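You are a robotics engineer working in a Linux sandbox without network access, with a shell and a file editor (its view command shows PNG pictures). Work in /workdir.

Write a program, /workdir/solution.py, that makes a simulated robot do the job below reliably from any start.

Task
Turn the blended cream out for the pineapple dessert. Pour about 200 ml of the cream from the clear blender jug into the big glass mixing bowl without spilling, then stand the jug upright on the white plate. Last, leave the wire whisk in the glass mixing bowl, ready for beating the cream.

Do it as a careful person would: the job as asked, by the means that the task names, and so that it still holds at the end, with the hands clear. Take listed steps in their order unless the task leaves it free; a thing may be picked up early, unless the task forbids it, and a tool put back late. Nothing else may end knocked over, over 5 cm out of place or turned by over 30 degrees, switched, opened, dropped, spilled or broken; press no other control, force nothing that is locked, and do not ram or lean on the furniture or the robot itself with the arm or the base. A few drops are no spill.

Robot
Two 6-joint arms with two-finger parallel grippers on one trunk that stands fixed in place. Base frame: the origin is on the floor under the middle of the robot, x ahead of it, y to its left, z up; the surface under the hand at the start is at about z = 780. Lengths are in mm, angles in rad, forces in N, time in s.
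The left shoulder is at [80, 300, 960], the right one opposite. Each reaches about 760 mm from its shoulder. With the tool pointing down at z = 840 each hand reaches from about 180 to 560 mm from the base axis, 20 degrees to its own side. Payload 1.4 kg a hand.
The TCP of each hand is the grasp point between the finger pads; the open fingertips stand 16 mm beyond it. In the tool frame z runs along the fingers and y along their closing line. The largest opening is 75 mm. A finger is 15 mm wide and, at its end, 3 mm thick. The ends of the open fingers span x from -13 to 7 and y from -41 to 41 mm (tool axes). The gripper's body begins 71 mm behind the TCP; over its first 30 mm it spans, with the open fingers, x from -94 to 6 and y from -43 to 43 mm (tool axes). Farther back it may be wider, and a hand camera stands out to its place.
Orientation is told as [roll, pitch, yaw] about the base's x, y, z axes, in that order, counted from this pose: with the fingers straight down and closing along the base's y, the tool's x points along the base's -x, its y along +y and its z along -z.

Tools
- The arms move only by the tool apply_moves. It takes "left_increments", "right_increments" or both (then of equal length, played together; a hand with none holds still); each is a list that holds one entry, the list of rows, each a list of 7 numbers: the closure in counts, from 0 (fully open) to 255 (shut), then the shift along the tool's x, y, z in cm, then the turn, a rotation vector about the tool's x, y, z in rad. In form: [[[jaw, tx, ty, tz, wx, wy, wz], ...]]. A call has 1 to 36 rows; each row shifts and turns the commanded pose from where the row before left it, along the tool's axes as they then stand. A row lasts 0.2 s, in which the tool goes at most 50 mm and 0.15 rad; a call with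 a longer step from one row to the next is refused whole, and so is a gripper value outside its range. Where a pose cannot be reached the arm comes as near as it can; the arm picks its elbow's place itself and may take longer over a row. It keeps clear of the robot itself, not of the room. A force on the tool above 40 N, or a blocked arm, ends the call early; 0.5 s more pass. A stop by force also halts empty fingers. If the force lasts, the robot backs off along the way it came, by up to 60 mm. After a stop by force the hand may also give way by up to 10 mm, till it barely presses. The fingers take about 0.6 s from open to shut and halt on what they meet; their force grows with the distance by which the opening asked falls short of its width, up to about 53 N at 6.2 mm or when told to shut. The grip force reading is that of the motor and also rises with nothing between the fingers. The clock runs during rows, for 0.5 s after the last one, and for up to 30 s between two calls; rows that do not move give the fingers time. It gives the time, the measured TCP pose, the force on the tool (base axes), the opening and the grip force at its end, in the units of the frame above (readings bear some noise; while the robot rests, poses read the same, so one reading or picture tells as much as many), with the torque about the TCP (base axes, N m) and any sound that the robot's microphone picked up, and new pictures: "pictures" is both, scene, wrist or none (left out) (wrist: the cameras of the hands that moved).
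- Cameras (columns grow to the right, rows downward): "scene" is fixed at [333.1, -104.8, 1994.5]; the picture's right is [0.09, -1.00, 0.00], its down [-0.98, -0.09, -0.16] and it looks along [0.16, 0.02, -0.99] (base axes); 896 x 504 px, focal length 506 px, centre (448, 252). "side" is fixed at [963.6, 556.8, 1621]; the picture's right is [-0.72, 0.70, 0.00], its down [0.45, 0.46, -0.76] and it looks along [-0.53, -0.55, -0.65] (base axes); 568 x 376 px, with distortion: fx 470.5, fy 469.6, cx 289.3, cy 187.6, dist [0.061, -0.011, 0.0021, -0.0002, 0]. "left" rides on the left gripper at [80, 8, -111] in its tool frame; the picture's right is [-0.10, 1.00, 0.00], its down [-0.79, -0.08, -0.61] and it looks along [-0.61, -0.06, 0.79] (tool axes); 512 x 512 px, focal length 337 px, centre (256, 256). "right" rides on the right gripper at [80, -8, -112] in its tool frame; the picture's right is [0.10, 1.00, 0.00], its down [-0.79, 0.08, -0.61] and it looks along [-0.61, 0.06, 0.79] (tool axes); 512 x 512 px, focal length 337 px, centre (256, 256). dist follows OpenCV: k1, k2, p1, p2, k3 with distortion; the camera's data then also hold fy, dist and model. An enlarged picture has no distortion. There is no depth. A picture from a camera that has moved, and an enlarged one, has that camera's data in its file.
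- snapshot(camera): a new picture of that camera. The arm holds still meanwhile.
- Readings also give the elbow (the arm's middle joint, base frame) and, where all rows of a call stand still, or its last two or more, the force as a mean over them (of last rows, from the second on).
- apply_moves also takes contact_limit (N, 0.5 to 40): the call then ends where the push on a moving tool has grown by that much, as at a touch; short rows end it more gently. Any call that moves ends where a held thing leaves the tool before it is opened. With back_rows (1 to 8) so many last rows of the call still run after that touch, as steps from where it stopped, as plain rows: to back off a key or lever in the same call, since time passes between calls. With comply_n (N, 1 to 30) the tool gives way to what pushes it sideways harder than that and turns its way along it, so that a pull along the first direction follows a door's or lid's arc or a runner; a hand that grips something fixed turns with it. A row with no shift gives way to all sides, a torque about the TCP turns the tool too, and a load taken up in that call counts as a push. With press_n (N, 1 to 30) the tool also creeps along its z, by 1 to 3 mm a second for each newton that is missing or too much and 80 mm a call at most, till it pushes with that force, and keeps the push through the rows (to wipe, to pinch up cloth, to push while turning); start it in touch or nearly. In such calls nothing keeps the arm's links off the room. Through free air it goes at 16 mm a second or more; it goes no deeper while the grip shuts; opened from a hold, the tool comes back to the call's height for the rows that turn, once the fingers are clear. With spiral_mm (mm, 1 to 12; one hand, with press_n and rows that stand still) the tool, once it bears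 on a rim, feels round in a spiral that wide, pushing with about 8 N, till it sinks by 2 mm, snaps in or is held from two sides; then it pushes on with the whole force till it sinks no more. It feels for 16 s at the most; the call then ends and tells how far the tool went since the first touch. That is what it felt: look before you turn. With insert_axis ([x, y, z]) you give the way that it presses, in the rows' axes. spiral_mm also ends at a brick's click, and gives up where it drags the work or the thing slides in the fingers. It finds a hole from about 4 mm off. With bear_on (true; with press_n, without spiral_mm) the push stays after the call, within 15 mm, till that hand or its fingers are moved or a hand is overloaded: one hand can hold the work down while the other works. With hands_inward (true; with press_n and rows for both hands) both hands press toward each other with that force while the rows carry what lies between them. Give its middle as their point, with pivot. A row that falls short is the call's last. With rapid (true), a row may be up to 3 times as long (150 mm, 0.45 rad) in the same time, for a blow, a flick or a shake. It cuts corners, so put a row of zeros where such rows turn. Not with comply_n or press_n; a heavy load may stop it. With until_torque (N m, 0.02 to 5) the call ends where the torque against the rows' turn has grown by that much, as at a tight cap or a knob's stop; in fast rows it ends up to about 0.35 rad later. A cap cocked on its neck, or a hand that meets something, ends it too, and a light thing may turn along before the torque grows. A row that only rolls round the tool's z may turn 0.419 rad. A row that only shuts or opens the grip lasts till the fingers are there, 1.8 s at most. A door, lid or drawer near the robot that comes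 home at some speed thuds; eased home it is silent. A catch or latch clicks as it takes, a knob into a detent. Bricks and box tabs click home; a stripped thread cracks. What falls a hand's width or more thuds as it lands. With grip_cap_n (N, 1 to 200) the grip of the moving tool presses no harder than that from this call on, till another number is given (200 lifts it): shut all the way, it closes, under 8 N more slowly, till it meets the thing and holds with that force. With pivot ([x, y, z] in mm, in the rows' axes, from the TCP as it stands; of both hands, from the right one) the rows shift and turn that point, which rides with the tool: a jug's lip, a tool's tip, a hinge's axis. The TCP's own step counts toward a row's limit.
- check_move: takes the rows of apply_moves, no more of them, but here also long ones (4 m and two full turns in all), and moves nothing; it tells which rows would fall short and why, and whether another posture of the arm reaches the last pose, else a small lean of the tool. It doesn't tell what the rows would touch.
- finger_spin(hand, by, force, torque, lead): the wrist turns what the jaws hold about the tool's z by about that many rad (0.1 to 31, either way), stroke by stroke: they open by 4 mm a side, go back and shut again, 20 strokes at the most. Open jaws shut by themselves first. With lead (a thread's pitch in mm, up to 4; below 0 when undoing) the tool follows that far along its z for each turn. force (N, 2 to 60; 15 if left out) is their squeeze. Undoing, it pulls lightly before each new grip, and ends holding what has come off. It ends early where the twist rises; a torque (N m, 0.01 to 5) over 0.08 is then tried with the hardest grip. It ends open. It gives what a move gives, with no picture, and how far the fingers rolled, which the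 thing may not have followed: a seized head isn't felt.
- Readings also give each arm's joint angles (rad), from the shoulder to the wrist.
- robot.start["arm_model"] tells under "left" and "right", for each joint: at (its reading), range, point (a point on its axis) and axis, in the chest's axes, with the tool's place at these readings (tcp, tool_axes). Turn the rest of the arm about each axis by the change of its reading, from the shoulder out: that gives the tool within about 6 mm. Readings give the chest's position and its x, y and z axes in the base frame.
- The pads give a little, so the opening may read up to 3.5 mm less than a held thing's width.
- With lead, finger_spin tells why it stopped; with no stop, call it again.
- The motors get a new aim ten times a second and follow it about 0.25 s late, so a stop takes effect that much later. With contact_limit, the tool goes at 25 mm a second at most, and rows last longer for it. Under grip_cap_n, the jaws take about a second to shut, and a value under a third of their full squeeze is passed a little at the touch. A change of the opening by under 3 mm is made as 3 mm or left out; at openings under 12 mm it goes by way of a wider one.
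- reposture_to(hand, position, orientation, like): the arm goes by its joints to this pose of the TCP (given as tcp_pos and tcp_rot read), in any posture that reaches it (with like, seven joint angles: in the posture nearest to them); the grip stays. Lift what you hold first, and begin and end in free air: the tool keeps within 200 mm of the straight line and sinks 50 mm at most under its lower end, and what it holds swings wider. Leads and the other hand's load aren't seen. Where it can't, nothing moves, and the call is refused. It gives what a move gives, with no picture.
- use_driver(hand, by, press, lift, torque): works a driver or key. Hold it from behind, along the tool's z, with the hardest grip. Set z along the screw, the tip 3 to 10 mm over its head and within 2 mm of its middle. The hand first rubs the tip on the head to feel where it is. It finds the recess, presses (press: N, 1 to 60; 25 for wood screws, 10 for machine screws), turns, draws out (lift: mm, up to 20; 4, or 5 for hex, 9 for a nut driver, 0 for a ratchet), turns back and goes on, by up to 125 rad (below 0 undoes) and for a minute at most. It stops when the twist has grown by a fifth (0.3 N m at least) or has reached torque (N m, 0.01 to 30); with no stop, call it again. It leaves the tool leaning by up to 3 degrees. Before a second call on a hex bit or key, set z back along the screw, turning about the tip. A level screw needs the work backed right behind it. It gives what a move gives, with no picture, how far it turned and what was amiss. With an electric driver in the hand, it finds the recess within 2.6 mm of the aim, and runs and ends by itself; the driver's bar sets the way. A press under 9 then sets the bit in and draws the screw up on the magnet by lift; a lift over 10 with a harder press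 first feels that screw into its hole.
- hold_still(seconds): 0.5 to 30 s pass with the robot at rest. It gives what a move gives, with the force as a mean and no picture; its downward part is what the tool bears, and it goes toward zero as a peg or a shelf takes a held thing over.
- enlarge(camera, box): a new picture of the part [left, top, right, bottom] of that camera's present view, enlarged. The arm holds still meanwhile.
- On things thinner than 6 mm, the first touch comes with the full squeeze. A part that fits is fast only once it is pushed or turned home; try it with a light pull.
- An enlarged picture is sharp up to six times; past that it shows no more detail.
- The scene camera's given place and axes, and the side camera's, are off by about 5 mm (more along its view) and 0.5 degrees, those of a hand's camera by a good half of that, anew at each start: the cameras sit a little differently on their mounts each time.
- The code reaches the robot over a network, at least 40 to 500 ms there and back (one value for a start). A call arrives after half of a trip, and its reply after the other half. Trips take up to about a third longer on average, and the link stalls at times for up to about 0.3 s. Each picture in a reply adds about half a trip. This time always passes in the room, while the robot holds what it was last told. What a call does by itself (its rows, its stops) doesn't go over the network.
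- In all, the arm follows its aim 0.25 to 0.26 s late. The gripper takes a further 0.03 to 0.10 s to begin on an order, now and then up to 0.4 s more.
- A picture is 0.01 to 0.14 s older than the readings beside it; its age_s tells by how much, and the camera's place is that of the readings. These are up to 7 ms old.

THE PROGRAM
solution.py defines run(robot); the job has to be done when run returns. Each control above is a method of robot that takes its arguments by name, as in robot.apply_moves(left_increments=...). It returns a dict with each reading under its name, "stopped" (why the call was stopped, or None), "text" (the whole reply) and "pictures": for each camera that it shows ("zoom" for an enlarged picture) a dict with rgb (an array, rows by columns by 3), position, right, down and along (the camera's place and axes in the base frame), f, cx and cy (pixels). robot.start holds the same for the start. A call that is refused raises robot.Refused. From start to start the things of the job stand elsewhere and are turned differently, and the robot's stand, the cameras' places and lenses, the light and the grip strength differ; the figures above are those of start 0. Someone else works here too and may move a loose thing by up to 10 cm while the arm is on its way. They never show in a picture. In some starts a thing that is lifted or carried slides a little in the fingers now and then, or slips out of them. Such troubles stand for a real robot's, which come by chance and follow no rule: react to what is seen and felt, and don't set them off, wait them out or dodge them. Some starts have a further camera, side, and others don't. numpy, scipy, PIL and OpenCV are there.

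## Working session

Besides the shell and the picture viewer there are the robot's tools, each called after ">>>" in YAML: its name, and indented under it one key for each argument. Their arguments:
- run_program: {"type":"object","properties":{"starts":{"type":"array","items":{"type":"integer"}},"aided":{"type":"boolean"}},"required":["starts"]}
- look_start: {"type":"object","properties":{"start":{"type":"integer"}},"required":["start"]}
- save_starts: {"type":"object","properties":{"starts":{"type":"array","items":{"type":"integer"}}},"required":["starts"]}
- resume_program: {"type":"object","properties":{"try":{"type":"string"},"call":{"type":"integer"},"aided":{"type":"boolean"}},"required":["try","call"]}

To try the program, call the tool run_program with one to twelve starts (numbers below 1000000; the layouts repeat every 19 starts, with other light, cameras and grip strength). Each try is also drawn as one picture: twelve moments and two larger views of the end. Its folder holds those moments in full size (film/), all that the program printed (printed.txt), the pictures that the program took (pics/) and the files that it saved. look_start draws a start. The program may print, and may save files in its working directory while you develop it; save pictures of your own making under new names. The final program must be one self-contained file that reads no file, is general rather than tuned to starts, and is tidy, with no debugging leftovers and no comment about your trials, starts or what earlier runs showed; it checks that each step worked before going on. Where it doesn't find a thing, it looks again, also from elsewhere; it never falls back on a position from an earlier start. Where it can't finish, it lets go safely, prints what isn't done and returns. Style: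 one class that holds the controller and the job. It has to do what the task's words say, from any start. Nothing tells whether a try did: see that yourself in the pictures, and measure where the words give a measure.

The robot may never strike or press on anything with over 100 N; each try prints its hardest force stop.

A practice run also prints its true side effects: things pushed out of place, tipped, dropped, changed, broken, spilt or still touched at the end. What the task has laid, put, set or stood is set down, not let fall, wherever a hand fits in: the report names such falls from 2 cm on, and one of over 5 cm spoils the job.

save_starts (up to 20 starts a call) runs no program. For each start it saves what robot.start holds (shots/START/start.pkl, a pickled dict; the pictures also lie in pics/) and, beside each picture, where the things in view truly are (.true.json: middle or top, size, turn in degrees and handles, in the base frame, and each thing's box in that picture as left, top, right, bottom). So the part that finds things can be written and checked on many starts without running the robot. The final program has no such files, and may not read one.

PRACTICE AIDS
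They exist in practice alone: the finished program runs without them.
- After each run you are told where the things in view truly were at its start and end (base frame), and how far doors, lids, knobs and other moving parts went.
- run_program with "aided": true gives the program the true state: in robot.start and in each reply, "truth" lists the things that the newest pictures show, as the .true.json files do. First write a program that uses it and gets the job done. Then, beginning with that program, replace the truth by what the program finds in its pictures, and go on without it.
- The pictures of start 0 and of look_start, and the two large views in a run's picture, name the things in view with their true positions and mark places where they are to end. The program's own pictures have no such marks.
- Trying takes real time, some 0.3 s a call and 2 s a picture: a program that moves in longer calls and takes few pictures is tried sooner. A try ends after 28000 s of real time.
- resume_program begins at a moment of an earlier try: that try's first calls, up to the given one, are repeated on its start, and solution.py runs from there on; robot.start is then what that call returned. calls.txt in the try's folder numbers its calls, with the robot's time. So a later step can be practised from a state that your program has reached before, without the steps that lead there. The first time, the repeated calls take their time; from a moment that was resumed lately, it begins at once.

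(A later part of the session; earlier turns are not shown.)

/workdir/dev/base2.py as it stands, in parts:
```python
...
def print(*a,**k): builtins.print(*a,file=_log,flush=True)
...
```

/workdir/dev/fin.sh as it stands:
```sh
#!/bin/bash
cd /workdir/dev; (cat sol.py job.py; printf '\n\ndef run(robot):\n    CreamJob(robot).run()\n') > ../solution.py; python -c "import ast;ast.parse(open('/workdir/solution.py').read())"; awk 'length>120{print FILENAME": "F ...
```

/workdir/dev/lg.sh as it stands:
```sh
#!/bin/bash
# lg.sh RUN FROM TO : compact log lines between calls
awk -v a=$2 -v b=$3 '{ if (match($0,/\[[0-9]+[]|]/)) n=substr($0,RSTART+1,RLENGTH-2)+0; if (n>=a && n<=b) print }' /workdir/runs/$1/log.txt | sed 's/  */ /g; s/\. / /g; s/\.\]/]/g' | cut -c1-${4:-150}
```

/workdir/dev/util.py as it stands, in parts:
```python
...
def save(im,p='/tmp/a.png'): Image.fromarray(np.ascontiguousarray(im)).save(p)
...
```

```bash
cd /workdir/dev; ./lg.sh 079_start4031 195 262 140 | grep -vE "fit (bowl|plate)" | head -90
```

```text
 [195] left at [538 177 996] err [ 5 0 -3] [ 0.4 0.1 -0.2] lag 6 gap 39.7 F [4.2, -0.8, -0.9]
 [198] fit jug side (532 308 790 y123.0 t-0.3 s-0.2) 0.432 d [-1 1 3] [-0.2 -0.3 2 ]
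CHECKPOINT place_jug call 199
[199|400s] place_whisk
 [200|400s] take_whisk
 [201] fit whisk side (438 -139 800 y-97.9 t-4.4 s-0.6) 0.630 d [ 0 -0 0] [-0.6 -0.2 -0.1]
 [201|400s] plan_whisk
 plan_whisk -> (right, WHISK_GRIPS5, bowl_goal)
 [201|400s] reach_for right WHISK_GRIPS5
 [202] right at [447 -79 935] err [ 0 -3 4] [-0.2 -0.4 -0.7] lag 4 gap 40.1 F [-5.8, -3.3, -0.7]
 [203] right at [449 -75 898] err [ 1 -1 7] [ 0 -0.8 -0.5] lag 7 gap 40.1 F [-2.1, -1.7, 0.2]
 [204] fit near whisk right (445 -115 798 y-99.6 t-4.5 s0.0) 0.516 d [-24 3 0] [-0.1 -0.4 -1.7]
 [205] right at [457 -37 847] err [-2 -2 3] [0.3 0.2 0.1] lag 4 gap 40.1 F [-4.6, -3.8, 0.9]
 [206] fit near whisk right (441 -114 798 y-99.5 t-4.8 s-0.0) 0.467 d [-1 -4 -2] [-0 -0.6 0.1]
 [207] right at [458 -24 822] err [2 2 5] [ 0.5 -0.6 -0.2] lag 7 gap 40.1 F [-1.6, -2.4, 1.0]
 [208] right at [457 -21 801] err [ 0 -1 5] [-0 -0.2 -0.1] lag 11 gap 40.1 F [-2.6, -3.3, 2.5]
 reach_for -> True
 [209] right at [460 -20 801] err [ 3 -1 5] [-0.2 -0.9 -0.2] lag 11 gap 19.9 F [-3.5, -3.7, 3.2]
 [209|417s] carry_whisk [634.47, -322.79, 863.67] <3x3>
 !! call 210 stopped: stopped in row 9 (right hand): the held thing left the tool; the commanded pose is now the measured one
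 [210] right at [452 -30 854] err [ 0 -0 0] [-0 0 0] lag 0 gap 0.0 F [-1.1, -0.3, 0.9]
 [210|420s] let_go right WHISK_GRIPS5
 [211] right at [452 -30 854] err [ 0 -0 0] [-0 0 0] lag 0 gap 0.0 F [0.4, -0.1, -0.9]
 [212] right at [452 -30 854] err [-0 -0 0] [-0.1 0.1 0 ] lag 0 gap 30.0 F [-2.8, -1.3, 0.3]
 [213] right at [452 -30 854] err [-0 -0 0] [-0.1 0.1 0 ] lag 0 gap 30.0 F [-1.9, -0.8, -0.4]
 [214] right at [452 -30 854] err [-0 -0 0] [-0.1 0.1 -0.1] lag 0 gap 39.9 F [-2.2, -1.3, -0.6]
 [215] right at [448 -36 865] err [-3 -1 -9] [-0.9 1.2 -0.1] lag 10 gap 39.9 F [-0.1, 1.8, -2.4]
 [216] right at [448 -43 892] err [ -3 0 -10] [-0.9 1 -0.1] lag 10 gap 39.9 F [0.3, 0.3, -2.6]
 [217] right at [447 -58 941] err [-2 -0 -9] [-1.1 0.9 -0.1] lag 9 gap 39.9 F [-1.0, -0.4, -2.3]
 [218] right at [460 -54 994] err [11 5 5] [ 1.3 -3.1 -0.2] lag 13 gap 39.9 F [-10.6, -4.9, -5.6]
 !! RAISED the whisk has slipped out of the fingers
[219|436s] place_whisk
 [219|436s] in_bowl
 [221] fit whisk side (716 -235 859 y162.0 t24.5 s0.9) 0.193 d [85 29 36] [-70.1 0.8 146 ]
 [222] fit whisk scene (709 -231 861 y-123.7 t27.1 s2.2) 0.200 d [79 32 35] [ 57.4 -2.3 -109.6]
 [225] fit whisk right (643 -172 848 y-112.4 t22.4 s3.6) 0.184 d [26 92 -7] [ 49.1 -6.6 -101.2]
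 in_bowl -> False
 [227|446s] take_whisk
 [227|446s] search whisk
 [228|449s] scan whisk right [460, -20] 150 260
 [229] fit whisk right (474 -125 792 y-104.3 t-10.0 s2.5) 0.390 d [ 13 -105 -8] [ -11.1 -6.4 -103.8]
 scan -> (474 -125 792 y-104.3 t-10.0 s2.5) 0.390
 [231] fit whisk side (438 -140 800 y-96.3 t-4.3 s0.3) 0.549 d [ 24 -31 -2] [ 0.9 -0.1 8 ]
 search -> (438 -140 800 y-96.3 t-4.3 s0.3) 0.549
 [231|454s] plan_whisk
 plan_whisk -> (right, WHISK_GRIPS12, bowl_goal)
 [231|454s] reach_for right WHISK_GRIPS12
 [232] right at [422 -42 935] err [ 1 -1 4] [ 0.6 -0.2 -0.5] lag 4 gap 39.9 F [3.2, 3.0, 1.1]
 [233] right at [425 -42 900] err [ 2 -1 8] [ 0.9 -0.6 -0.1] lag 8 gap 39.9 F [0.1, -1.1, 1.0]
 [234] fit near whisk right (443 -126 799 y-99.1 t-4.7 s0.1) 0.491 d [-15 4 0] [-0.1 -0.5 -2.8]
 [235] right at [444 -28 848] err [-1 0 5] [ 0.2 -0.1 0.5] lag 5 gap 39.9 F [0.9, 1.8, 0.0]
 [236] fit near whisk right (439 -128 800 y-99.4 t-4.5 s-0.2) 0.451 d [ 2 -4 -0] [-0.2 -0.4 -0.3]
 [237] right at [448 -30 821] err [-0 1 5] [ 0.2 -0.1 0 ] lag 9 gap 39.9 F [-1.7, -1.4, 1.3]
 [238] right at [453 -31 803] err [-1 1 9] [ 0.4 -0.3 -0.2] lag 16 gap 40.1 F [-6.0, -3.6, 4.8]
 reach_for -> True
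 [239] right at [452 -31 802] err [-2 1 7] [ 0.2 0.3 -0.2] lag 15 gap 19.9 F [-5.3, -3.1, 3.7]
 [239|469s] carry_whisk [624.57, -205.22, 863.67] <3x3>
 !! call 240 stopped: stopped in row 8 (right hand): the held thing left the tool; the commanded pose is now the measured one
 [240] right at [446 -34 841] err [ 0 0 -0] [ 0 -0 -0] lag 0 gap 0.0 F [0.1, 0.2, -0.7]
 [240|471s] let_go right WHISK_GRIPS12
 [241] right at [446 -34 841] err [ 0 -0 0] [ 0 -0 -0] lag 0 gap 0.0 F [-0.3, 0.1, -0.6]
 [242] right at [446 -34 841] err [ 0 -0 0] [ 0 -0 -0] lag 0 gap 30.0 F [0.4, -0.4, -0.5]
 [243] right at [446 -34 841] err [ 0 -0 0] [ 0 -0 0] lag 0 gap 30.0 F [-1.2, -0.7, -0.3]
 [244] right at [446 -34 841] err [ 0 -0 0] [ 0 -0 0] lag 0 gap 39.9 F [-1.4, -0.3, -0.7]
 [245] right at [440 -36 854] err [-0 -3 -9] [-0.7 0.9 -0 ] lag 9 gap 39.9 F [1.2, 0.6, -2.5]
 [246] right at [433 -33 881] err [-2 -2 -9] [-0.7 0.9 0.1] lag 9 gap 39.9 F [1.1, 0.3, -2.4]
 [247] right at [425 -30 931] err [ 1 -0 -8] [-0.6 0.9 0.1] lag 8 gap 39.9 F [2.6, 1.2, -1.0]
 [248] right at [421 -29 984] err [ 0 -0 6] [ 0.8 -0.3 0.1] lag 6 gap 39.9 F [-4.9, -6.7, -3.2]
 !! RAISED the whisk has slipped out of the fingers
[249|487s] place_whisk
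 [249|487s] in_bowl
 [251] fit whisk side (715 -234 860 y162.5 t26.1 s-0.1) 0.191 d [83 30 41] [-72.6 -0.3 145.4]
 [252] fit whisk scene (674 -218 858 y-156.6 t25.2 s0.0) 0.213 d [48 46 21] [ 68.8 -0.5 -140.7]
 [255] fit whisk right (643 -171 848 y-111.8 t23.0 s3.4) 0.173 d [25 93 -3] [ 49.2 -5.9 -100.4]
 in_bowl -> False
 [257|497s] take_whisk
 [257|497s] search whisk
 [258|500s] scan whisk right [460, -20] 150 260
 [259] fit whisk right (487 -122 780 y-96.9 t0.5 s1.0) 0.396 d [ 26 -102 -22] [ -2.3 2.7 -96.9]
 scan -> (487 -122 780 y-96.9 t0.5 s1.0) 0.396
 [261] fit whisk side (439 -147 800 y-97.1 t-4.3 s-0.3) 0.617 d [ 31 -45 -2] [-0.3 -0.1 -0.2]
 search -> (439 -147 800 y-97.1 t-4.3 s-0.3) 0.617
 [261|506s] plan_whisk
 plan_whisk -> (right, WHISK_GRIPS7, bowl_goal)
 [261|506s] reach_for right WHISK_GRIPS7
 [262] right at [ 443 -114 926] err [-0 -3 5] [ 0 -0.5 -0.6] lag 6 gap 39.9 F [-6.8, -2.6, -0.9]
```

```bash
cd /workdir/dev; cp sol.py sol_079.py; cp job.py job_079.py; ./fin.sh; python -m pyflakes ../solution.py 2>&1 | head; wc ../solution.py; md5sum ../solution.py; sed -n '140,$p' sol.py
```

```text
python3.13: No module named pyflakes
 1531  9943 79545 ../solution.py
cefeadb7ac504bc06c9b1d7db908cb7b  ../solution.py
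    return origin[..., None, :] + points[:, :3] @ np.swapaxes(R, -1, -2)


def gaps(centres, radii, posts):
    """Sideways and upward gaps between balls and upright cylinders (x, y, radius, top)."""
    aside = np.hypot(centres[..., None, 0] - posts[:, 0], centres[..., None, 1] - posts[:, 1]) - posts[:, 2]
    return aside - radii[:, None], centres[..., None, 2] - posts[:, 3] - radii[:, None]


def arm_balls(side, q, carried=np.zeros((0, 4))):
    """Centres and radii of balls that enclose an arm, its hand and what that carries."""
    p, R, points, _ = forward(side, q)
    balls = np.vstack([hand_balls(side), carried])
    t = np.linspace(0.25, 1, 4)[:, None]
    links = [points[..., k, None, :] * (1 - t) + points[..., k + 1, None, :] * t for k in (1, 2)]
    return np.concatenate([place(balls, p, R)] + links, -2), np.r_[balls[:, 3], np.full(8, 42.0)]


def clearance(side, q, posts, carried=np.zeros((0, 4))):
    """Least gap between the cylinders and the arm with the balls that it carries."""
    return np.maximum(*gaps(*arm_balls(side, q, carried), posts)).min((-1, -2))


# ---------------------------------------------------------------- pictures

BLUE, EDGE, PALE, WIRE = range(4)  # a blue line, any edge, an edge from warm to pale, a thin line
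DIRECTIONS = 12


def project(picture, points):
    """Column, row and pixels per mm of points in a picture."""
    d = points - picture["position"]
    z = np.maximum(d @ picture["along"], 1.0)
    x, y = d @ picture["right"] / z, d @ picture["down"] / z
    if picture.get("dist") is not None:
        k1, k2, p1, p2, k3 = picture["dist"]
        r2 = np.minimum(x * x + y * y, 1.5)
        gain = 1 + r2 * (k1 + r2 * (k2 + r2 * k3))
        x, y = (x * gain + 2 * p1 * x * y + p2 * (r2 + 2 * x * x), y * gain + p1 * (r2 + 2 * y * y) + 2 * p2 * x * y)
    f = picture["f"]
    return picture["cx"] + f * x - 0.5, picture["cy"] + picture.get("fy", f) * y - 0.5, f / z


def in_sight(picture, points, centres, radii):
    """Which of the points lie within a picture and behind none of the balls."""
    u, v, scale = project(picture, points)
    ball_u, ball_v, ball_scale = (a[..., None, :] for a in project(picture, centres))
    covered = np.hypot(u[..., None] - ball_u, v[..., None] - ball_v) < radii * ball_scale
    rows, columns = picture["rgb"].shape[:2]
    return (u > 0) & (u < columns) & (v > 0) & (v < rows) & ~(covered & (ball_scale > scale[..., None])).any(-1)


def blur(image, width):
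    return cv2.GaussianBlur(image, (0, 0), float(width))


def slopes(image):
    return cv2.Sobel(image, -1, 1, 0, scale=1 / 8), cv2.Sobel(image, -1, 0, 1, scale=1 / 8)


def curvatures(image):
    dx, dy = slopes(image)
    return np.stack([*slopes(dx), slopes(dy)[1]], -1)


def line_maps(picture, near, outline):
    """How much each pixel looks like a piece of the outline, in percent.

    The indices are coarse to fine, kind of line, its direction, row and column."""
    scale = min(float(project(picture, near)[2]), 2.5)
    light = np.log(picture["rgb"].astype(np.float32) + 15)
    tint = light[..., 2] - light[..., 0]
    thickness = max(0.7, 1.1 * scale)
    grey, hue = slopes(blur(light.mean(-1), 0.7)), slopes(blur(tint, 1.0))
    blue, thin = curvatures(blur(tint, thickness)), curvatures(blur(light.mean(-1), 0.7 * thickness))
    steep = np.hypot(*slopes(blur(light.mean(-1), 1.5 * thickness)))
    maps = np.zeros((3, 4, DIRECTIONS, tint.shape[0] + 2, tint.shape[1] + 2), np.int8)
    for k in range(DIRECTIONS):
        c, s = float(np.cos(np.pi * k / DIRECTIONS)), float(np.sin(np.pi * k / DIRECTIONS))
        across, along = (np.array(w, np.float32) for w in ([c * c, 2 * c * s, s * s], [s * s, -2 * c * s, c * c]))
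        warming = c * hue[0] + s * hue[1]
        for kind in np.unique(outline[:, 8]).astype(int):
            if kind == BLUE:
                ridge = np.maximum(-(blue @ across) - np.abs(blue @ along), 0) * (thickness ** 2 + 1)
                sign = ridge / (ridge + 0.04)
            elif kind == EDGE:
                edge = np.maximum(np.hypot(c * grey[0] + s * grey[1], 2 * warming)
                                  - 2 * np.hypot(c * grey[1] - s * grey[0], 2 * (c * hue[1] - s * hue[0])), 0)
                sign = edge / (edge + 0.03)
            elif kind == PALE:
                sign = np.tanh(warming / 0.04)
            else:
                wire = np.maximum((np.abs(thin @ across) - 2 * np.abs(thin @ along)) * (thickness + 0.5)
                                  - 1.3 * steep, 0)
                sign = wire / (wire + 0.02)
            clutter = 0.7 * cv2.blur(cv2.blur(sign, (21, 21)), (21, 21))
            for level, width in enumerate((max(2.0, 3.0 * scale), max(1.2, 1.3 * scale), 0.6)):
                maps[level, kind, k, 1:-1, 1:-1] = np.rint(100 * (blur(sign, width) - clutter)).clip(-127, 127)
    return maps


def blank(picture, points, width):
    """Wipe a line of this width out of a picture's line maps."""
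    u, v, scale = project(picture, points)
    mask = np.zeros(picture["maps"].shape[-2:], np.uint8)
    line = np.rint(np.c_[u, v] + 1).clip(-1e4, 1e4).astype(np.int32)
    cv2.polylines(mask, [line], False, 1, int(np.clip(width * scale.mean(), 1, 100)))
    picture["maps"][..., mask > 0] = 0


def stroke(points, kind, weight, aside=0.0):
    """Outline rows for a polyline; aside shifts it sideways in the picture, as the flank of a tube."""
    n = len(points) - 1
    aside = np.broadcast_to(aside, n + 1)
    return np.c_[points[:-1], points[1:], aside[:-1], aside[1:], np.full(n, kind), np.full(n, weight / n)]


def flanks(points, radius, weight):
    return np.vstack([stroke(points, EDGE, weight / 2, s * np.asarray(radius)) for s in (1, -1)])


def circle(radius, height, n=48):
    a = np.linspace(0, 2 * np.pi, n + 1)
    radius = radius / np.cos(np.pi / n)
    return np.c_[radius * np.cos(a), radius * np.sin(a), height + 0 * a]


def divide(corners, n):
    corners = np.array(corners, float)
    way = np.r_[0, np.cumsum(np.linalg.norm(np.diff(corners, axis=0), axis=1))]
    return np.stack([np.interp(np.linspace(0, way[-1], n + 1), way, c) for c in corners.T], 1)


def trace(picture, outline, origins, axes):
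    """Column, row and normal direction of each piece of an outline, for many poses."""
    u0, v0, scale = project(picture, place(outline, origins, axes))
    u1, v1, _ = project(picture, place(outline[:, 3:], origins, axes))
    du, dv = u1 - u0, v1 - v0
    scale = scale / (np.hypot(du, dv) + 1e-6)
    aside, flare = scale * (outline[:, 6] + outline[:, 7]) / 2, scale * (outline[:, 7] - outline[:, 6])
    return (u0 + u1) / 2 - dv * aside, (v0 + v1) / 2 + du * aside, np.arctan2(dv * flare - du, dv + du * flare)


def match(picture, maps, outline, origins, axes):
    """How well the outline lies on the picture in each of the poses."""
    u, v, normal = trace(picture, outline, origins, axes)
    k = np.rint(normal * (DIRECTIONS / np.pi)).astype(int)
    kind = outline[:, 8].astype(int)
    row, column = (np.clip(a + 1.5, 0, n - 1).astype(int) for a, n in zip((v, u), maps.shape[2:]))
    found = maps[kind, k % DIRECTIONS, row, column]
    return np.where((kind == PALE) & (k % (2 * DIRECTIONS) >= DIRECTIONS), -found, found) @ outline[:, 9] / 100


def fit(picture, outline, origin, R, spread, rng, tries=6000, keep=3, pivot=None):
    """The pose near the given one in which the outline matches best.

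    spread holds the doubt in x, y, z and in the turns about them; a wide one is searched evenly.
    The turns go round the outline's middle, but those about x and y round pivot if one is given."""
    maps, spread = picture["maps"], np.array(spread, float)
    middle = origin + R @ np.average(outline[:, :3], 0, np.abs(outline[:, 9]))
    pivot = middle if pivot is None else pivot
    wide = spread > [45, 45, 45, 1.5, 1.5, 1.5]

    def poses(x):
        x = x * spread
        tilts = turn(x[:, 3:] * [1, 1, 0])
        turns = tilts @ turn(x[:, 3:] * UP)
        return pivot + x[:, :3] + tilts @ (middle - pivot) + turns @ (origin - middle), turns @ R

    def value(x, level):
        return match(picture, maps[level], outline, *poses(x)) - 0.002 * (x * x) @ ~wide

    seeds = np.where(wide, rng.uniform(-1, 1, (tries, 6)), rng.normal(size=(tries, 6)))
    promise = np.concatenate([value(x, 0) for x in np.array_split(seeds, tries // 500)])
    tipping = 10 / (83 + np.linalg.norm(middle - pivot))
    step = np.minimum(1, np.array([10, 10, 10, tipping, tipping, 0.12]) / spread)
    results = []
    for _ in range(keep):
        x, cover = seeds[promise.argmax()], np.diag(step ** 2)
        promise[np.linalg.norm((seeds - x) / step, axis=1) < 3] = -np.inf
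        for level in [0] * 6 + [1] * 7 + [2] * 7:
            trials = x + rng.normal(size=(200, 6)) @ np.linalg.cholesky(cover + 1e-10 * np.eye(6)).T
            best = trials[np.argsort(-value(trials, level))[:18]]
            cover = 0.35 * cover + 0.78 * (best - x).T @ (best - x) / len(best)
            x = best.mean(0)
        results.append((value(x[None], 2)[0], x))
    score, x = max(results, key=lambda result: result[0])
    origins, axes = poses(x[None])
    return SimpleNamespace(origin=origins[0], R=axes[0], score=score, picture=picture)


def best_of(finds):
    return max(filter(None, finds), key=lambda find: find.score, default=None)


# ---------------------------------------------------------------- the things, each in its own axes

# Jug: origin under its middle, x toward the spout. Whisk: origin at its middle, x toward the wires.
HANDLE = [(-72, 0, 203), (-101, 0, 201), (-108.5, 0, 196), (-113, 0, 187), (-110, 0, 111), (-93.5, 0, 75),
          (-60, 0, 68.5)]
LIP = np.array([83.0, 0.0, 220.0])
JUG_CENTRE = np.array([-8.0, 0.0, 85.0])
JUG_WEIGHT = 5.8
JUG_FLOOR, JUG_BORE, JUG_TAPER, SPOUT_ROOT = 18.0, 46.0, 0.113, 188.0
JUG_BALLS = np.vstack([np.c_[circle(r - 8, h, 12)[1:], np.full(12, 8.0)]
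                       for r, h in ((47, 8), (54, 60), (61, 115), (67, 170), (74, 213))]
                      + [np.c_[divide(HANDLE, 7), np.full(8, 9.0)], [(76, 0, 213, 8)]])
BOWL_RADIUS, BOWL_HEIGHT = 116.0, 101.0
PLATE_FLOOR = 7.0
WHISK_HEIGHT, WHISK_SLOPE = 19.7, -0.073
WIRES = np.array([92.0, 0.0, 0.0])  # where the whisk is widest
WHISK_BALLS = np.array([(-130, 0, 0, 14), (-95, 0, 0, 14), (-60, 0, 0, 14), (-25, 0, 0, 14), (10, 0, 0, 14),
                        (45, 0, 0, 20), (82, 0, 0, 28), (117, 0, 0, 28)], float)


def jug_outline(band, brim, handle):
    """The blue band under the rim, the rim and the handle count by these weights."""
    rim = circle(73.8 + 9 * np.exp(-(wrap(np.linspace(0, 2 * np.pi, 65)) / 0.22) ** 2), 220, 64)
    return np.vstack([stroke(circle(69.8, 202.5), BLUE, band), stroke(rim, BLUE, brim), stroke(rim, EDGE, 0.1),
                      stroke(circle(47, 17.5, 32), EDGE, 0.08), stroke(circle(46.5, -3.5, 32), EDGE, 0.08),
                      flanks(divide(HANDLE, 24), 8.1, handle),
                      flanks(divide([(0, 0, 21), (0, 0, 195)], 10), np.linspace(50, 69.5, 11), 0.07)])


def bowl_outline():
    axis = divide([(0, 0, 10), (0, 0, 90)], 12)
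    rings = ((115.3, 99, 64, 0.15), (47.5, 3, 32, 0.12), (65, 6, 32, 0.15))
    return np.vstack([stroke(circle(r, h, n), EDGE, weight) for r, h, n, weight in rings]
                     + [flanks(circle(117, 100, 64), 2.4, 0.43),
                        flanks(axis, np.interp(axis[:, 2], [10, 37, 63, 90], [68.5, 92.6, 105.2, 112.3]), 0.15)])


def plate_outline():
    return np.vstack([stroke(circle(99.9, 19, 64), kind, 0.5) for kind in (EDGE, PALE)])


def steel_outline(weight):
    """The whisk's handle: pale steel whose flanks mirror the table."""
    axis = divide([(-131, 0, 0), (-24, 0, 0)], 14)
    return np.vstack([flanks(axis, 10, 0.43 * weight), stroke(axis, PALE, 0.28 * weight, 8),
                      stroke(axis[::-1], PALE, 0.28 * weight, 8)])


def whisk_outline():
    x = np.array([-14, 15, 40, 60, 78, 92, 104, 115, 124, 131, 137])
    r = np.array([4.5, 9.5, 15.7, 21, 24.7, 26, 25.2, 22.3, 18, 12, 3])
    wires = [stroke(np.c_[x, r * np.cos(a), r * np.sin(a)], WIRE, 0.15) for a in np.arange(10) * np.pi / 5]
    ends = [stroke(circle(9, end, 8)[:, [2, 0, 1]], EDGE, 0.03) for end in (-133, -21)]
    bare = [flanks(divide([(a, 0, 0), (b, 0, 0)], 4), aside, -0.08) for a, b, aside in
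            ((-200, -155, 10), (-200, -155, 20), (-110, -10, 26), (160, 205, 10), (160, 205, 24))]
    return np.vstack(wires + ends + bare + [steel_outline(0.3)])


def handle_outline():
    """What a hand's camera sees of the whisk from close by."""
    return np.vstack([steel_outline(0.7), stroke(divide([(-136, 7, 0), (-136, -7, 0)], 4), PALE, 0.15),
                      stroke(circle(9.5, -25, 12)[3:10, ::-1] * [1, 1, -1], EDGE, 0.06),
                      flanks(divide([(-16, 0, 0), (25, 0, 0)], 5), np.linspace(4.5, 12, 6), 0.1),
                      flanks(divide([(-175, 0, 0), (-145, 0, 0)], 4), 9, -0.1)])


# middle, size: what an enlarged picture has to show; sure: the least match that counts as seen;
# rise: the doubt in height; spin: the doubt in yaw; region: x, y and how far round that to search.
THINGS = {
    "jug": SimpleNamespace(outline=jug_outline(0.35, 0.17, 0.19), middle=[-10, 0, 115], size=170, sure=0.25,
                           rise=6, spin=np.pi, region=(620, 20, 220, 280)),
    "bowl": SimpleNamespace(outline=bowl_outline(), middle=[0, 0, 55], size=150, sure=0.16,
                            rise=4, spin=0.001, region=(590, -260, 200, 280)),
    "plate": SimpleNamespace(outline=plate_outline(), middle=[0, 0, 15], size=135, sure=0.33,
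                             rise=6, spin=0.001, region=(540, 280, 210, 260)),
    "whisk": SimpleNamespace(outline=whisk_outline(), middle=[0, 0, 0], size=190, sure=0.23,
                             rise=1, spin=np.pi, region=(460, -20, 150, 260)),
    "near jug": SimpleNamespace(outline=jug_outline(0.3, 0.3, 0.4), middle=[-10, 0, 115], sure=0.18),
    "near whisk": SimpleNamespace(outline=handle_outline(), middle=[-80, 0, 0], sure=0.29),
}


def jug_radius(level):
    return JUG_BORE + JUG_TAPER * (level - JUG_FLOOR)


def jug_volume(level):
    return np.pi / (3000 * JUG_TAPER) * (jug_radius(level) ** 3 - JUG_BORE ** 3)


def cream_heights(up, level, share, angle):
    """How far along the jug's axis a level surface lies, at a share of the bore and an angle round it."""
    slope = share * (up[0] * np.cos(angle) + up[1] * np.sin(angle))
    return (level - jug_radius(0) * slope) / (up[2] + JUG_TAPER * slope)


def cream_volume(up, level):
    """Volume under a surface at this level above the jug's origin; up is the vertical in the jug's axes."""
    heights = cream_heights(up, level, np.sqrt((np.arange(40)[:, None] + 0.5) / 40), np.arange(72) * np.pi / 36)
    return jug_volume(np.maximum(heights, JUG_FLOOR)).mean()


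def cream_outline(up, level):
    angles = np.linspace(-np.pi, np.pi, 241)
    heights = cream_heights(up, level, 1.0, angles)
    shore = np.c_[jug_radius(heights) * np.cos(angles), jug_radius(heights) * np.sin(angles), heights]
    shore = shore[heights > JUG_FLOOR]
    return stroke(divide(np.vstack([shore, shore[:1]]), 120), EDGE, 1.0)


def lip_of(pose):
    """Where the lip is for a pose (x, y, z, yaw, tilt) of the jug."""
    return pose[:3] + heading(*pose[3:]) @ LIP


def volume_kept(tilt):
    """How much cream stays behind the spout at this tilt."""
    up = heading(0.0, tilt)[2]
    return cream_volume(up, up @ [jug_radius(SPOUT_ROOT), 0, SPOUT_ROOT])


def tilt_to_keep(volume):
    tilts = np.radians(np.arange(83, 50, -0.5))
    return np.interp(volume, [volume_kept(tilt) for tilt in tilts], tilts)


DEPTH = 8.0  # how far the TCP goes past what the fingers close on


def grip_on_jug(way, point, width, snug, slant, pitch, heights, twist=0.0, liking=1.0, around=0.0, slide=54.0):
    """A grip, in the jug's axes, for fingers that come along its wall and close across it.

    The fingers' opening reads width on it, and no more than snug once they are far enough past it.
    The approach lists how far before and above the grip the hand halts on its way there.
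    At the end of that the hand turns toward the jug by twist.
    The jug can slide down by so much before its handle catches on a finger."""
    R = heading(0.0, -slant) @ heading(way * (np.pi / 2 + twist), pitch - np.pi / 2) @ POINTING_DOWN
    return SimpleNamespace(thing="jug", point=heading(around) @ (point + DEPTH * R[:, 2]), axes=heading(around) @ R,
                           approach=(*zip((81, 81, 58, 38), heights), (18, 2), (0, 0)),
                           along=UP, twist=way * twist, width=width, snug=snug, slide=slide, liking=liking)


def grip_on_whisk(x, flip, lean, roll, liking):
    """A grip from above on the whisk's handle, with the fingertips just on the table."""
    R = turn([roll, 0, 0]) @ heading(0.0, lean - WHISK_SLOPE) @ heading(flip) @ POINTING_DOWN
    return SimpleNamespace(thing="whisk", point=np.array([x, 0, 0]) - (2 + 6 * abs(lean)) * R[:, 2], axes=R,
                           approach=((110, 30), (100, 0), (50, 0), (22, 0), (0, 0)), along=np.array([-1.0, 0, 0]),
                           twist=0.0, liking=liking * (1 - 0.5 * abs(lean) - abs(roll)))


# The handle is taken near its end, or near its neck where the end lies close by something.
WHISK_GRIPS = [grip_on_whisk(x, flip, lean, roll, liking) for x, liking in ((-97.0, 1.0), (-42.0, 0.15))
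               for roll in (0.0, 0.25, -0.25)
               for flip, leans in ((0.0, (0, 0.3, -0.3, -0.55)), (np.pi, (0, 0.3, -0.3, 0.55))) for lean in leans]
# One finger goes through the jug's handle. The twist makes the jug's weight swing it against the hand, not away.
# The steeper pitch keeps the wrist higher, over the bowl or the whisk.
PITCHES = ((0.09, (197, 57, 31, 14), 1.0), (0.15, (185, 71, 49, 22), 0.4))
HANDLE_GRIPS, PLAIN_GRIPS = ([grip_on_jug(way, (-111, 0, 141), 15.5, 15.65, 0.0, pitch, heights, twist, liking)
                              for pitch, heights, liking in PITCHES for way in (1, -1)] for twist in (0.28, 0.0))
# Where those are out of reach, the jug is first moved a little way with a plain grip, or by its rim.
RIM_GRIPS = [grip_on_jug(way, (-71, 0, 212), 8.0, np.inf, JUG_TAPER, 0.5, (45, 45, 24, 10), around=around, slide=0.0)
             for way in (1, -1) for around in np.radians([*range(45, 155, 15), *range(-45, -155, -15)])]
HOVER = 30.0  # at this height the jug is lined up before it is set down
CRUISE = 45.0  # it is carried at least this high over everything
DROOP = 90.0  # and by this much higher once it hangs askew
INSET = 23.0  # how far past the bowl's middle the whisk's wires are laid
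REST_TILT = 1.0  # at this tilt the jug's lip is over the bowl and no cream runs yet
```

>>> run_program:
  starts: [5000,5001,5002,5003,5004,5005,5006,5007,5008,5009,5010,5011]

```text
start 5000: the program ran to its end; ended at 472 s after 236 calls; force stops 0; side effects: none; picture: runs/080_start5000/film.png
truly, at the start (base frame, mm): blender jug middle [618.0, -21.0, 891.0], turned -1.0 degrees; glass mixing bowl middle [627.0, -265.0, 830.0], turned -2.0 degrees; side plate middle [533.0, 309.0, 790.0], turned -178.0 degrees; whisk middle [441.0, -139.0, 807.0], turned -98.0 degrees; blender lid middle [765.0, 450.0, 792.0], turned -70.0 degrees; drinking glass middle [808.0, -240.0, 826.0], turned -90.0 degrees; teaspoon middle [792.0, 174.0, 834.0], turned -75.0 degrees; small black cup middle [798.0, 145.0, 808.0], turned -90.0 degrees
truly, at the end (base frame, mm): blender jug middle [534.0, 286.0, 897.0], turned 112.0 degrees; glass mixing bowl middle [627.0, -265.0, 830.0], turned -3.0 degrees; side plate middle [533.0, 309.0, 790.0], turned -178.0 degrees; whisk middle [631.0, -317.0, 869.0], turned 97.0 degrees
truly, parts that move: blender speed dial turns from 0 (shut) to 135 (open) degrees: 0 at the start, 0 to 0 on the way, 0 at the end; pulse button slides from 0 (shut) to 3 (open) mm: -0 at the start, -0 to -0 on the way, -0 at the end
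The cream is poured (about 195 ml), the jug stands on the plate and the whisk lies in the bowl.

start 5001: the program ran to its end; ended at 325 s after 154 calls; force stops 0; side effects: none; picture: runs/080_start5001/film.png
truly, at the start (base frame, mm): blender jug middle [624.0, -20.0, 891.0], turned 76.0 degrees; glass mixing bowl middle [550.0, -405.0, 830.0], turned 15.0 degrees; side plate middle [482.0, 248.0, 790.0], turned -104.0 degrees; whisk middle [410.0, -80.0, 807.0], turned -90.0 degrees; filler cap middle [715.0, 450.0, 801.0], turned -70.0 degrees; blender lid middle [715.0, 450.0, 792.0], turned -70.0 degrees; drinking glass middle [758.0, -240.0, 826.0], turned -90.0 degrees; teaspoon middle [742.0, 174.0, 834.0], turned -75.0 degrees; small black cup middle [748.0, 145.0, 808.0], turned -90.0 degrees; blender speed dial middle [757.0, -41.0, 857.0], turned to 0.0 degrees (shut 0.0, open 135.0)
truly, at the end (base frame, mm): blender jug middle [480.0, 222.0, 897.0], turned 85.0 degrees; glass mixing bowl middle [550.0, -405.0, 830.0], turned 15.0 degrees; side plate middle [482.0, 248.0, 790.0], turned -104.0 degrees; whisk middle [558.0, -458.0, 870.0], turned 86.0 degrees
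truly, parts that move: blender speed dial turns from 0 (shut) to 135 (open) degrees: 0 at the start, 0 to 0 on the way, 0 at the end; pulse button slides from 0 (shut) to 3 (open) mm: -0 at the start, -0 to -0 on the way, -0 at the end; jug safety pin slides from 0 (shut) to 5 (open) mm: -0 at the start, -0 to -0 on the way, -0 at the end
The cream is poured (about 200 ml), the jug stands on the plate and the whisk lies in the bowl.

start 5002: the program ran to its end; ended at 396 s after 199 calls; force stops 0; side effects: none; picture: runs/080_start5002/film.png
truly, at the start (base frame, mm): blender jug middle [638.0, 4.0, 891.0], turned -79.0 degrees; glass mixing bowl middle [583.0, -256.0, 830.0], turned 177.0 degrees; side plate middle [457.0, 320.0, 790.0], turned -130.0 degrees; whisk middle [410.0, -30.0, 807.0], turned -90.0 degrees; teaspoon middle [742.0, 224.0, 834.0], turned -75.0 degrees; small black cup middle [748.0, 195.0, 808.0], turned -90.0 degrees; filler cap middle [715.0, 500.0, 801.0], turned -70.0 degrees; drinking glass middle [758.0, -190.0, 826.0], turned -90.0 degrees; blender lid middle [715.0, 500.0, 792.0], turned -70.0 degrees
truly, at the end (base frame, mm): blender jug middle [461.0, 345.0, 897.0], turned -116.0 degrees; glass mixing bowl middle [583.0, -256.0, 830.0], turned 177.0 degrees; side plate middle [457.0, 320.0, 790.0], turned -130.0 degrees; whisk middle [601.0, -302.0, 870.0], turned 107.0 degrees
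truly, parts that move: blender speed dial turns from 0 (shut) to 135 (open) degrees: 0 at the start, 0 to 0 on the way, 0 at the end; pulse button slides from 0 (shut) to 3 (open) mm: -0 at the start, -0 to -0 on the way, -0 at the end; kitchen scale tare button slides from 0 (shut) to 2 (open) mm: -0 at the start, -0 to -0 on the way, -0 at the end
The cream is poured (about 202 ml), the jug stands on the plate and the whisk lies in the bowl.

start 5003: the program ran to its end; ended at 357 s after 169 calls; force stops 0; side effects: none; picture: runs/080_start5003/film.png
truly, at the start (base frame, mm): blender jug middle [590.0, -31.0, 891.0], turned -66.0 degrees; glass mixing bowl middle [530.0, -377.0, 830.0], turned 166.0 degrees; side plate middle [481.0, 249.0, 790.0], turned 165.0 degrees; whisk middle [410.0, -80.0, 807.0], turned -90.0 degrees; filler cap middle [715.0, 450.0, 801.0], turned -70.0 degrees; blender lid middle [715.0, 450.0, 792.0], turned -70.0 degrees; drinking glass middle [758.0, -240.0, 826.0], turned -90.0 degrees; teaspoon middle [742.0, 174.0, 834.0], turned -75.0 degrees; small black cup middle [748.0, 145.0, 808.0], turned -90.0 degrees; blender speed dial middle [757.0, -41.0, 857.0], turned to 0.0 degrees (shut 0.0, open 135.0)
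truly, at the end (base frame, mm): blender jug middle [460.0, 241.0, 897.0], turned 11.0 degrees; glass mixing bowl middle [530.0, -377.0, 830.0], turned 166.0 degrees; side plate middle [481.0, 249.0, 790.0], turned 165.0 degrees; whisk middle [546.0, -424.0, 870.0], turned 109.0 degrees
truly, parts that move: blender speed dial turns from 0 (shut) to 135 (open) degrees: 0 at the start, 0 to 0 on the way, 0 at the end; pulse button slides from 0 (shut) to 3 (open) mm: -0 at the start, -0 to -0 on the way, -0 at the end
The cream is poured (about 203 ml), the jug stands on the plate and the whisk lies in the bowl.

start 5004: the program ran to its end; ended at 475 s after 256 calls; force stops 0; side effects: none; picture: runs/080_start5004/film.png
truly, at the start (base frame, mm): blender jug middle [649.0, 1.0, 891.0], turned -175.0 degrees; glass mixing bowl middle [629.0, -253.0, 830.0], turned 1.0 degrees; side plate middle [629.0, 239.0, 790.0], turned -169.0 degrees; whisk middle [445.0, -45.0, 807.0], turned 83.0 degrees; teaspoon middle [792.0, 224.0, 834.0], turned -75.0 degrees; small black cup middle [798.0, 195.0, 808.0], turned -90.0 degrees; blender lid middle [765.0, 500.0, 792.0], turned -70.0 degrees; drinking glass middle [808.0, -190.0, 826.0], turned -90.0 degrees
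truly, at the end (base frame, mm): blender jug middle [607.0, 220.0, 897.0], turned 41.0 degrees; glass mixing bowl middle [629.0, -253.0, 830.0], turned 1.0 degrees; side plate middle [629.0, 239.0, 790.0], turned -169.0 degrees; whisk middle [647.0, -302.0, 870.0], turned 99.0 degrees
truly, parts that move: blender speed dial turns from 0 (shut) to 135 (open) degrees: 0 at the start, 0 to 0 on the way, 0 at the end; pulse button slides from 0 (shut) to 3 (open) mm: -0 at the start, -0 to -0 on the way, -0 at the end; jug safety pin slides from 0 (shut) to 5 (open) mm: -0 at the start, -0 to -0 on the way, -0 at the end
The cream is poured (about 206 ml), the jug stands on the plate and the whisk lies in the bowl.

start 5005: the program ran to its end; ended at 396 s after 207 calls; force stops 0; side effects: none; picture: runs/080_start5005/film.png
truly, at the start (base frame, mm): blender jug middle [671.0, 76.0, 891.0], turned -19.0 degrees; glass mixing bowl middle [620.0, -170.0, 830.0], turned -90.0 degrees; side plate middle [502.0, 357.0, 790.0], turned 161.0 degrees; whisk middle [447.0, 8.0, 807.0], turned 83.0 degrees; teaspoon middle [792.0, 274.0, 834.0], turned -75.0 degrees; small black cup middle [798.0, 245.0, 808.0], turned -90.0 degrees; drinking glass middle [808.0, -140.0, 826.0], turned -90.0 degrees; filler cap middle [765.0, 550.0, 801.0], turned -70.0 degrees
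truly, at the end (base frame, mm): blender jug middle [502.0, 374.0, 897.0], turned -103.0 degrees; glass mixing bowl middle [620.0, -170.0, 830.0], turned -90.0 degrees; side plate middle [502.0, 357.0, 790.0], turned 161.0 degrees; whisk middle [602.0, -121.0, 869.0], turned -62.0 degrees
truly, parts that move: blender speed dial turns from 0 (shut) to 135 (open) degrees: 0 at the start, 0 to 0 on the way, 0 at the end; pulse button slides from 0 (shut) to 3 (open) mm: -0 at the start, -0 to -0 on the way, -0 at the end; jug safety pin slides from 0 (shut) to 5 (open) mm: -0 at the start, -0 to -0 on the way, -0 at the end
The cream is poured (about 207 ml), the jug stands on the plate and the whisk lies in the bowl.

start 5006: the program ran to its end; ended at 427 s after 187 calls; force stops 0; side effects: none; picture: runs/080_start5006/film.png
truly, at the start (base frame, mm): blender jug middle [676.0, -22.0, 891.0], turned 100.0 degrees; glass mixing bowl middle [608.0, -345.0, 830.0], turned 85.0 degrees; side plate middle [518.0, 316.0, 790.0], turned 180.0 degrees; whisk middle [483.0, 53.0, 807.0], turned -106.0 degrees; teaspoon middle [792.0, 224.0, 834.0], turned -75.0 degrees; small black cup middle [798.0, 195.0, 808.0], turned -90.0 degrees; filler cap middle [765.0, 500.0, 801.0], turned -70.0 degrees; blender lid middle [765.0, 500.0, 792.0], turned -70.0 degrees; drinking glass middle [808.0, -190.0, 826.0], turned -90.0 degrees
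truly, at the end (base frame, mm): blender jug middle [528.0, 292.0, 897.0], turned 115.0 degrees; glass mixing bowl middle [608.0, -345.0, 830.0], turned 85.0 degrees; side plate middle [518.0, 316.0, 790.0], turned 180.0 degrees; whisk middle [618.0, -395.0, 870.0], turned 106.0 degrees
truly, parts that move: blender speed dial turns from 0 (shut) to 135 (open) degrees: 0 at the start, 0 to 0 on the way, 0 at the end; pulse button slides from 0 (shut) to 3 (open) mm: -0 at the start, -0 to -0 on the way, -0 at the end; jug safety pin slides from 0 (shut) to 5 (open) mm: -0 at the start, -0 to -0 on the way, -0 at the end
The cream is poured (about 194 ml), the jug stands on the plate and the whisk lies in the bowl.

start 5007: the program ran to its end; ended at 327 s after 168 calls; force stops 0; side effects: none; picture: runs/080_start5007/film.png
truly, at the start (base frame, mm): blender jug middle [609.0, 102.0, 891.0], turned -100.0 degrees; glass mixing bowl middle [570.0, -170.0, 830.0], turned -90.0 degrees; side plate middle [459.0, 363.0, 790.0], turned -168.0 degrees; whisk middle [392.0, -41.0, 807.0], turned -90.0 degrees; teaspoon middle [742.0, 274.0, 834.0], turned -75.0 degrees; small black cup middle [748.0, 245.0, 808.0], turned -90.0 degrees; drinking glass middle [758.0, -140.0, 826.0], turned -90.0 degrees; filler cap middle [715.0, 550.0, 801.0], turned -70.0 degrees; blender lid middle [715.0, 550.0, 792.0], turned -70.0 degrees; blender speed dial middle [757.0, 59.0, 857.0], turned to 0.0 degrees (shut 0.0, open 135.0); pulse button middle [763.0, 54.0, 818.0], slid to -0.0 (shut 0.0, open 3.0)
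truly, at the end (base frame, mm): blender jug middle [468.0, 382.0, 897.0], turned -104.0 degrees; glass mixing bowl middle [570.0, -170.0, 830.0], turned -90.0 degrees; side plate middle [459.0, 363.0, 790.0], turned -168.0 degrees; whisk middle [583.0, -120.0, 869.0], turned -98.0 degrees
truly, parts that move: blender speed dial turns from 0 (shut) to 135 (open) degrees: 0 at the start, 0 to 0 on the way, 0 at the end; pulse button slides from 0 (shut) to 3 (open) mm: -0 at the start, -0 to -0 on the way, -0 at the end; jug safety pin slides from 0 (shut) to 5 (open) mm: -0 at the start, -0 to -0 on the way, -0 at the end
The cream is poured (about 198 ml), the jug stands on the plate and the whisk lies in the bowl.

start 5008: the program ran to its end; ended at 437 s after 230 calls; force stops 0; side effects: none; picture: runs/080_start5008/film.png
truly, at the start (base frame, mm): blender jug middle [680.0, 70.0, 891.0], turned 175.0 degrees; glass mixing bowl middle [620.0, -170.0, 830.0], turned -90.0 degrees; side plate middle [494.0, 347.0, 790.0], turned -74.0 degrees; whisk middle [460.0, 20.0, 807.0], turned -90.0 degrees; teaspoon middle [792.0, 274.0, 834.0], turned -75.0 degrees; small black cup middle [798.0, 245.0, 808.0], turned -90.0 degrees; drinking glass middle [808.0, -140.0, 826.0], turned -90.0 degrees
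truly, at the end (base frame, mm): blender jug middle [499.0, 363.0, 897.0], turned -101.0 degrees; glass mixing bowl middle [620.0, -170.0, 830.0], turned -90.0 degrees; side plate middle [494.0, 347.0, 790.0], turned -74.0 degrees; whisk middle [621.0, -119.0, 869.0], turned -89.0 degrees
truly, parts that move: blender speed dial turns from 0 (shut) to 135 (open) degrees: 0 at the start, 0 to 0 on the way, 0 at the end; pulse button slides from 0 (shut) to 3 (open) mm: -0 at the start, -0 to -0 on the way, -0 at the end; jug safety pin slides from 0 (shut) to 5 (open) mm: -0 at the start, -0 to -0 on the way, -0 at the end
The cream is poured (about 206 ml), the jug stands on the plate and the whisk lies in the bowl.

start 5009: the program ran to its end; ended at 383 s after 198 calls; force stops 0; side effects: none; picture: runs/080_start5009/film.png
truly, at the start (base frame, mm): blender jug middle [644.0, 4.0, 891.0], turned -48.0 degrees; glass mixing bowl middle [632.0, -338.0, 830.0], turned -93.0 degrees; side plate middle [588.0, 282.0, 790.0], turned -88.0 degrees; whisk middle [460.0, -30.0, 807.0], turned -90.0 degrees; teaspoon middle [792.0, 224.0, 834.0], turned -75.0 degrees; small black cup middle [798.0, 195.0, 808.0], turned -90.0 degrees; filler cap middle [765.0, 500.0, 801.0], turned -70.0 degrees; blender lid middle [765.0, 500.0, 792.0], turned -70.0 degrees; drinking glass middle [808.0, -190.0, 826.0], turned -90.0 degrees
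truly, at the end (base frame, mm): blender jug middle [607.0, 297.0, 897.0], turned -119.0 degrees; glass mixing bowl middle [632.0, -338.0, 830.0], turned -93.0 degrees; side plate middle [588.0, 282.0, 790.0], turned -88.0 degrees; whisk middle [657.0, -381.0, 872.0], turned 106.0 degrees
truly, parts that move: blender speed dial turns from 0 (shut) to 135 (open) degrees: 0 at the start, 0 to 0 on the way, 0 at the end; pulse button slides from 0 (shut) to 3 (open) mm: -0 at the start, -0 to -0 on the way, -0 at the end; jug safety pin slides from 0 (shut) to 5 (open) mm: -0 at the start, -0 to -0 on the way, -0 at the end
The cream is poured (about 198 ml), the jug stands on the plate and the whisk lies in the bowl.

start 5010: the program ran to its end; ended at 454 s after 215 calls; force stops 0; side effects: none; picture: runs/080_start5010/film.png
truly, at the start (base frame, mm): blender jug middle [654.0, 23.0, 891.0], turned 95.0 degrees; glass mixing bowl middle [585.0, -241.0, 830.0], turned -87.0 degrees; side plate middle [442.0, 204.0, 790.0], turned 179.0 degrees; whisk middle [401.0, -120.0, 807.0], turned -92.0 degrees; teaspoon middle [742.0, 224.0, 834.0], turned -75.0 degrees; small black cup middle [748.0, 195.0, 808.0], turned -90.0 degrees; drinking glass middle [758.0, -190.0, 826.0], turned -90.0 degrees; filler cap middle [715.0, 500.0, 801.0], turned -70.0 degrees; blender lid middle [715.0, 500.0, 792.0], turned -70.0 degrees
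truly, at the end (base frame, mm): blender jug middle [448.0, 183.0, 897.0], turned 96.0 degrees; glass mixing bowl middle [585.0, -241.0, 830.0], turned -87.0 degrees; side plate middle [442.0, 204.0, 790.0], turned 179.0 degrees; whisk middle [605.0, -193.0, 869.0], turned -107.0 degrees
truly, parts that move: blender speed dial turns from 0 (shut) to 135 (open) degrees: 0 at the start, 0 to 0 on the way, 0 at the end; pulse button slides from 0 (shut) to 3 (open) mm: -0 at the start, -0 to -0 on the way, -0 at the end; jug safety pin slides from 0 (shut) to 5 (open) mm: -0 at the start, -0 to -0 on the way, -0 at the end
The cream is poured (about 205 ml), the jug stands on the plate and the whisk lies in the bowl.

start 5011: the program ran to its end; ended at 634 s after 311 calls; force stops 0; side effects: none; picture: runs/080_start5011/film.png
truly, at the start (base frame, mm): blender jug middle [751.0, 30.0, 891.0], turned 95.0 degrees; glass mixing bowl middle [670.0, -220.0, 830.0], turned -90.0 degrees; side plate middle [556.0, 293.0, 790.0], turned -174.0 degrees; whisk middle [488.0, -55.0, 807.0], turned 99.0 degrees
truly, at the end (base frame, mm): blender jug middle [564.0, 272.0, 897.0], turned 108.0 degrees; glass mixing bowl middle [670.0, -220.0, 830.0], turned -90.0 degrees; side plate middle [556.0, 293.0, 790.0], turned -174.0 degrees; whisk middle [661.0, -272.0, 866.0], turned 74.0 degrees
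truly, parts that move: blender speed dial turns from 0 (shut) to 135 (open) degrees: 0 at the start, 0 to 0 on the way, 0 at the end; pulse button slides from 0 (shut) to 3 (open) mm: -0 at the start, -0 to -0 on the way, -0 at the end; jug safety pin slides from 0 (shut) to 5 (open) mm: -0 at the start, -0 to -0 on the way, -0 at the end
The cream is poured (about 199 ml), the jug stands on the plate and the whisk lies in the bowl.
```

```bash
cd /workdir/runs; ls 080_start5000 080_start5000/film; ls 080_start5000/pics | head -8; ls 080_start5000/pics | tail -8; head -5 080_start5000/calls.txt | cut -c1-250; for d in 080_*; do echo $d; grep -iE "stopp|left the|blocked|thud|refus" $d/calls.txt | cut -c1-200; done
```

```text
080_start5000:
calls.txt
film
film.png
pics
printed.txt
solution.py

080_start5000/film:
00_0s.png
01_28s.png
02_55s.png
03_75s.png
04_104s.png
05_134s.png
06_170s.png
07_213s.png
08_268s.png
09_321s.png
10_401s.png
11_472s.png
000_left.json
000_left.png
000_right.json
000_right.png
000_scene.json
000_scene.png
000_side.json
000_side.png
273_zoom.json
273_zoom.png
274_zoom.json
274_zoom.png
275_zoom.json
275_zoom.png
276_zoom.json
276_zoom.png
1 1.4 s apply_moves
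2 4.6 s apply_moves
3 6.0 s apply_moves
4 9.1 s apply_moves
5 9.2 s enlarge
080_start5000
080_start5001
080_start5002
080_start5003
080_start5004
080_start5005
080_start5006
080_start5007
080_start5008
080_start5009
080_start5010
080_start5011
```

```bash
cd /workdir/runs; python - <<'E'
from PIL import Image, ImageDraw
import glob
ds=sorted(glob.glob('080_*'))
W,H=480,270
im=Image.new('RGB',(W*3,H*4))
for k,d in enumerate(ds):
    f=Image.open(d+'/film.png'); w,h=f.size
    c=f.crop((0,620,640,980)).resize((W,H),Image.LANCZOS)
    ImageDraw.Draw(c).text((4,4),d[-4:],fill=(255,0,0))
    im.paste(c,((k%3)*W,(k//3)*H))
im.save('/tmp/ends.png'); print(f.size)
E
```

```text
(1280, 1000)
```

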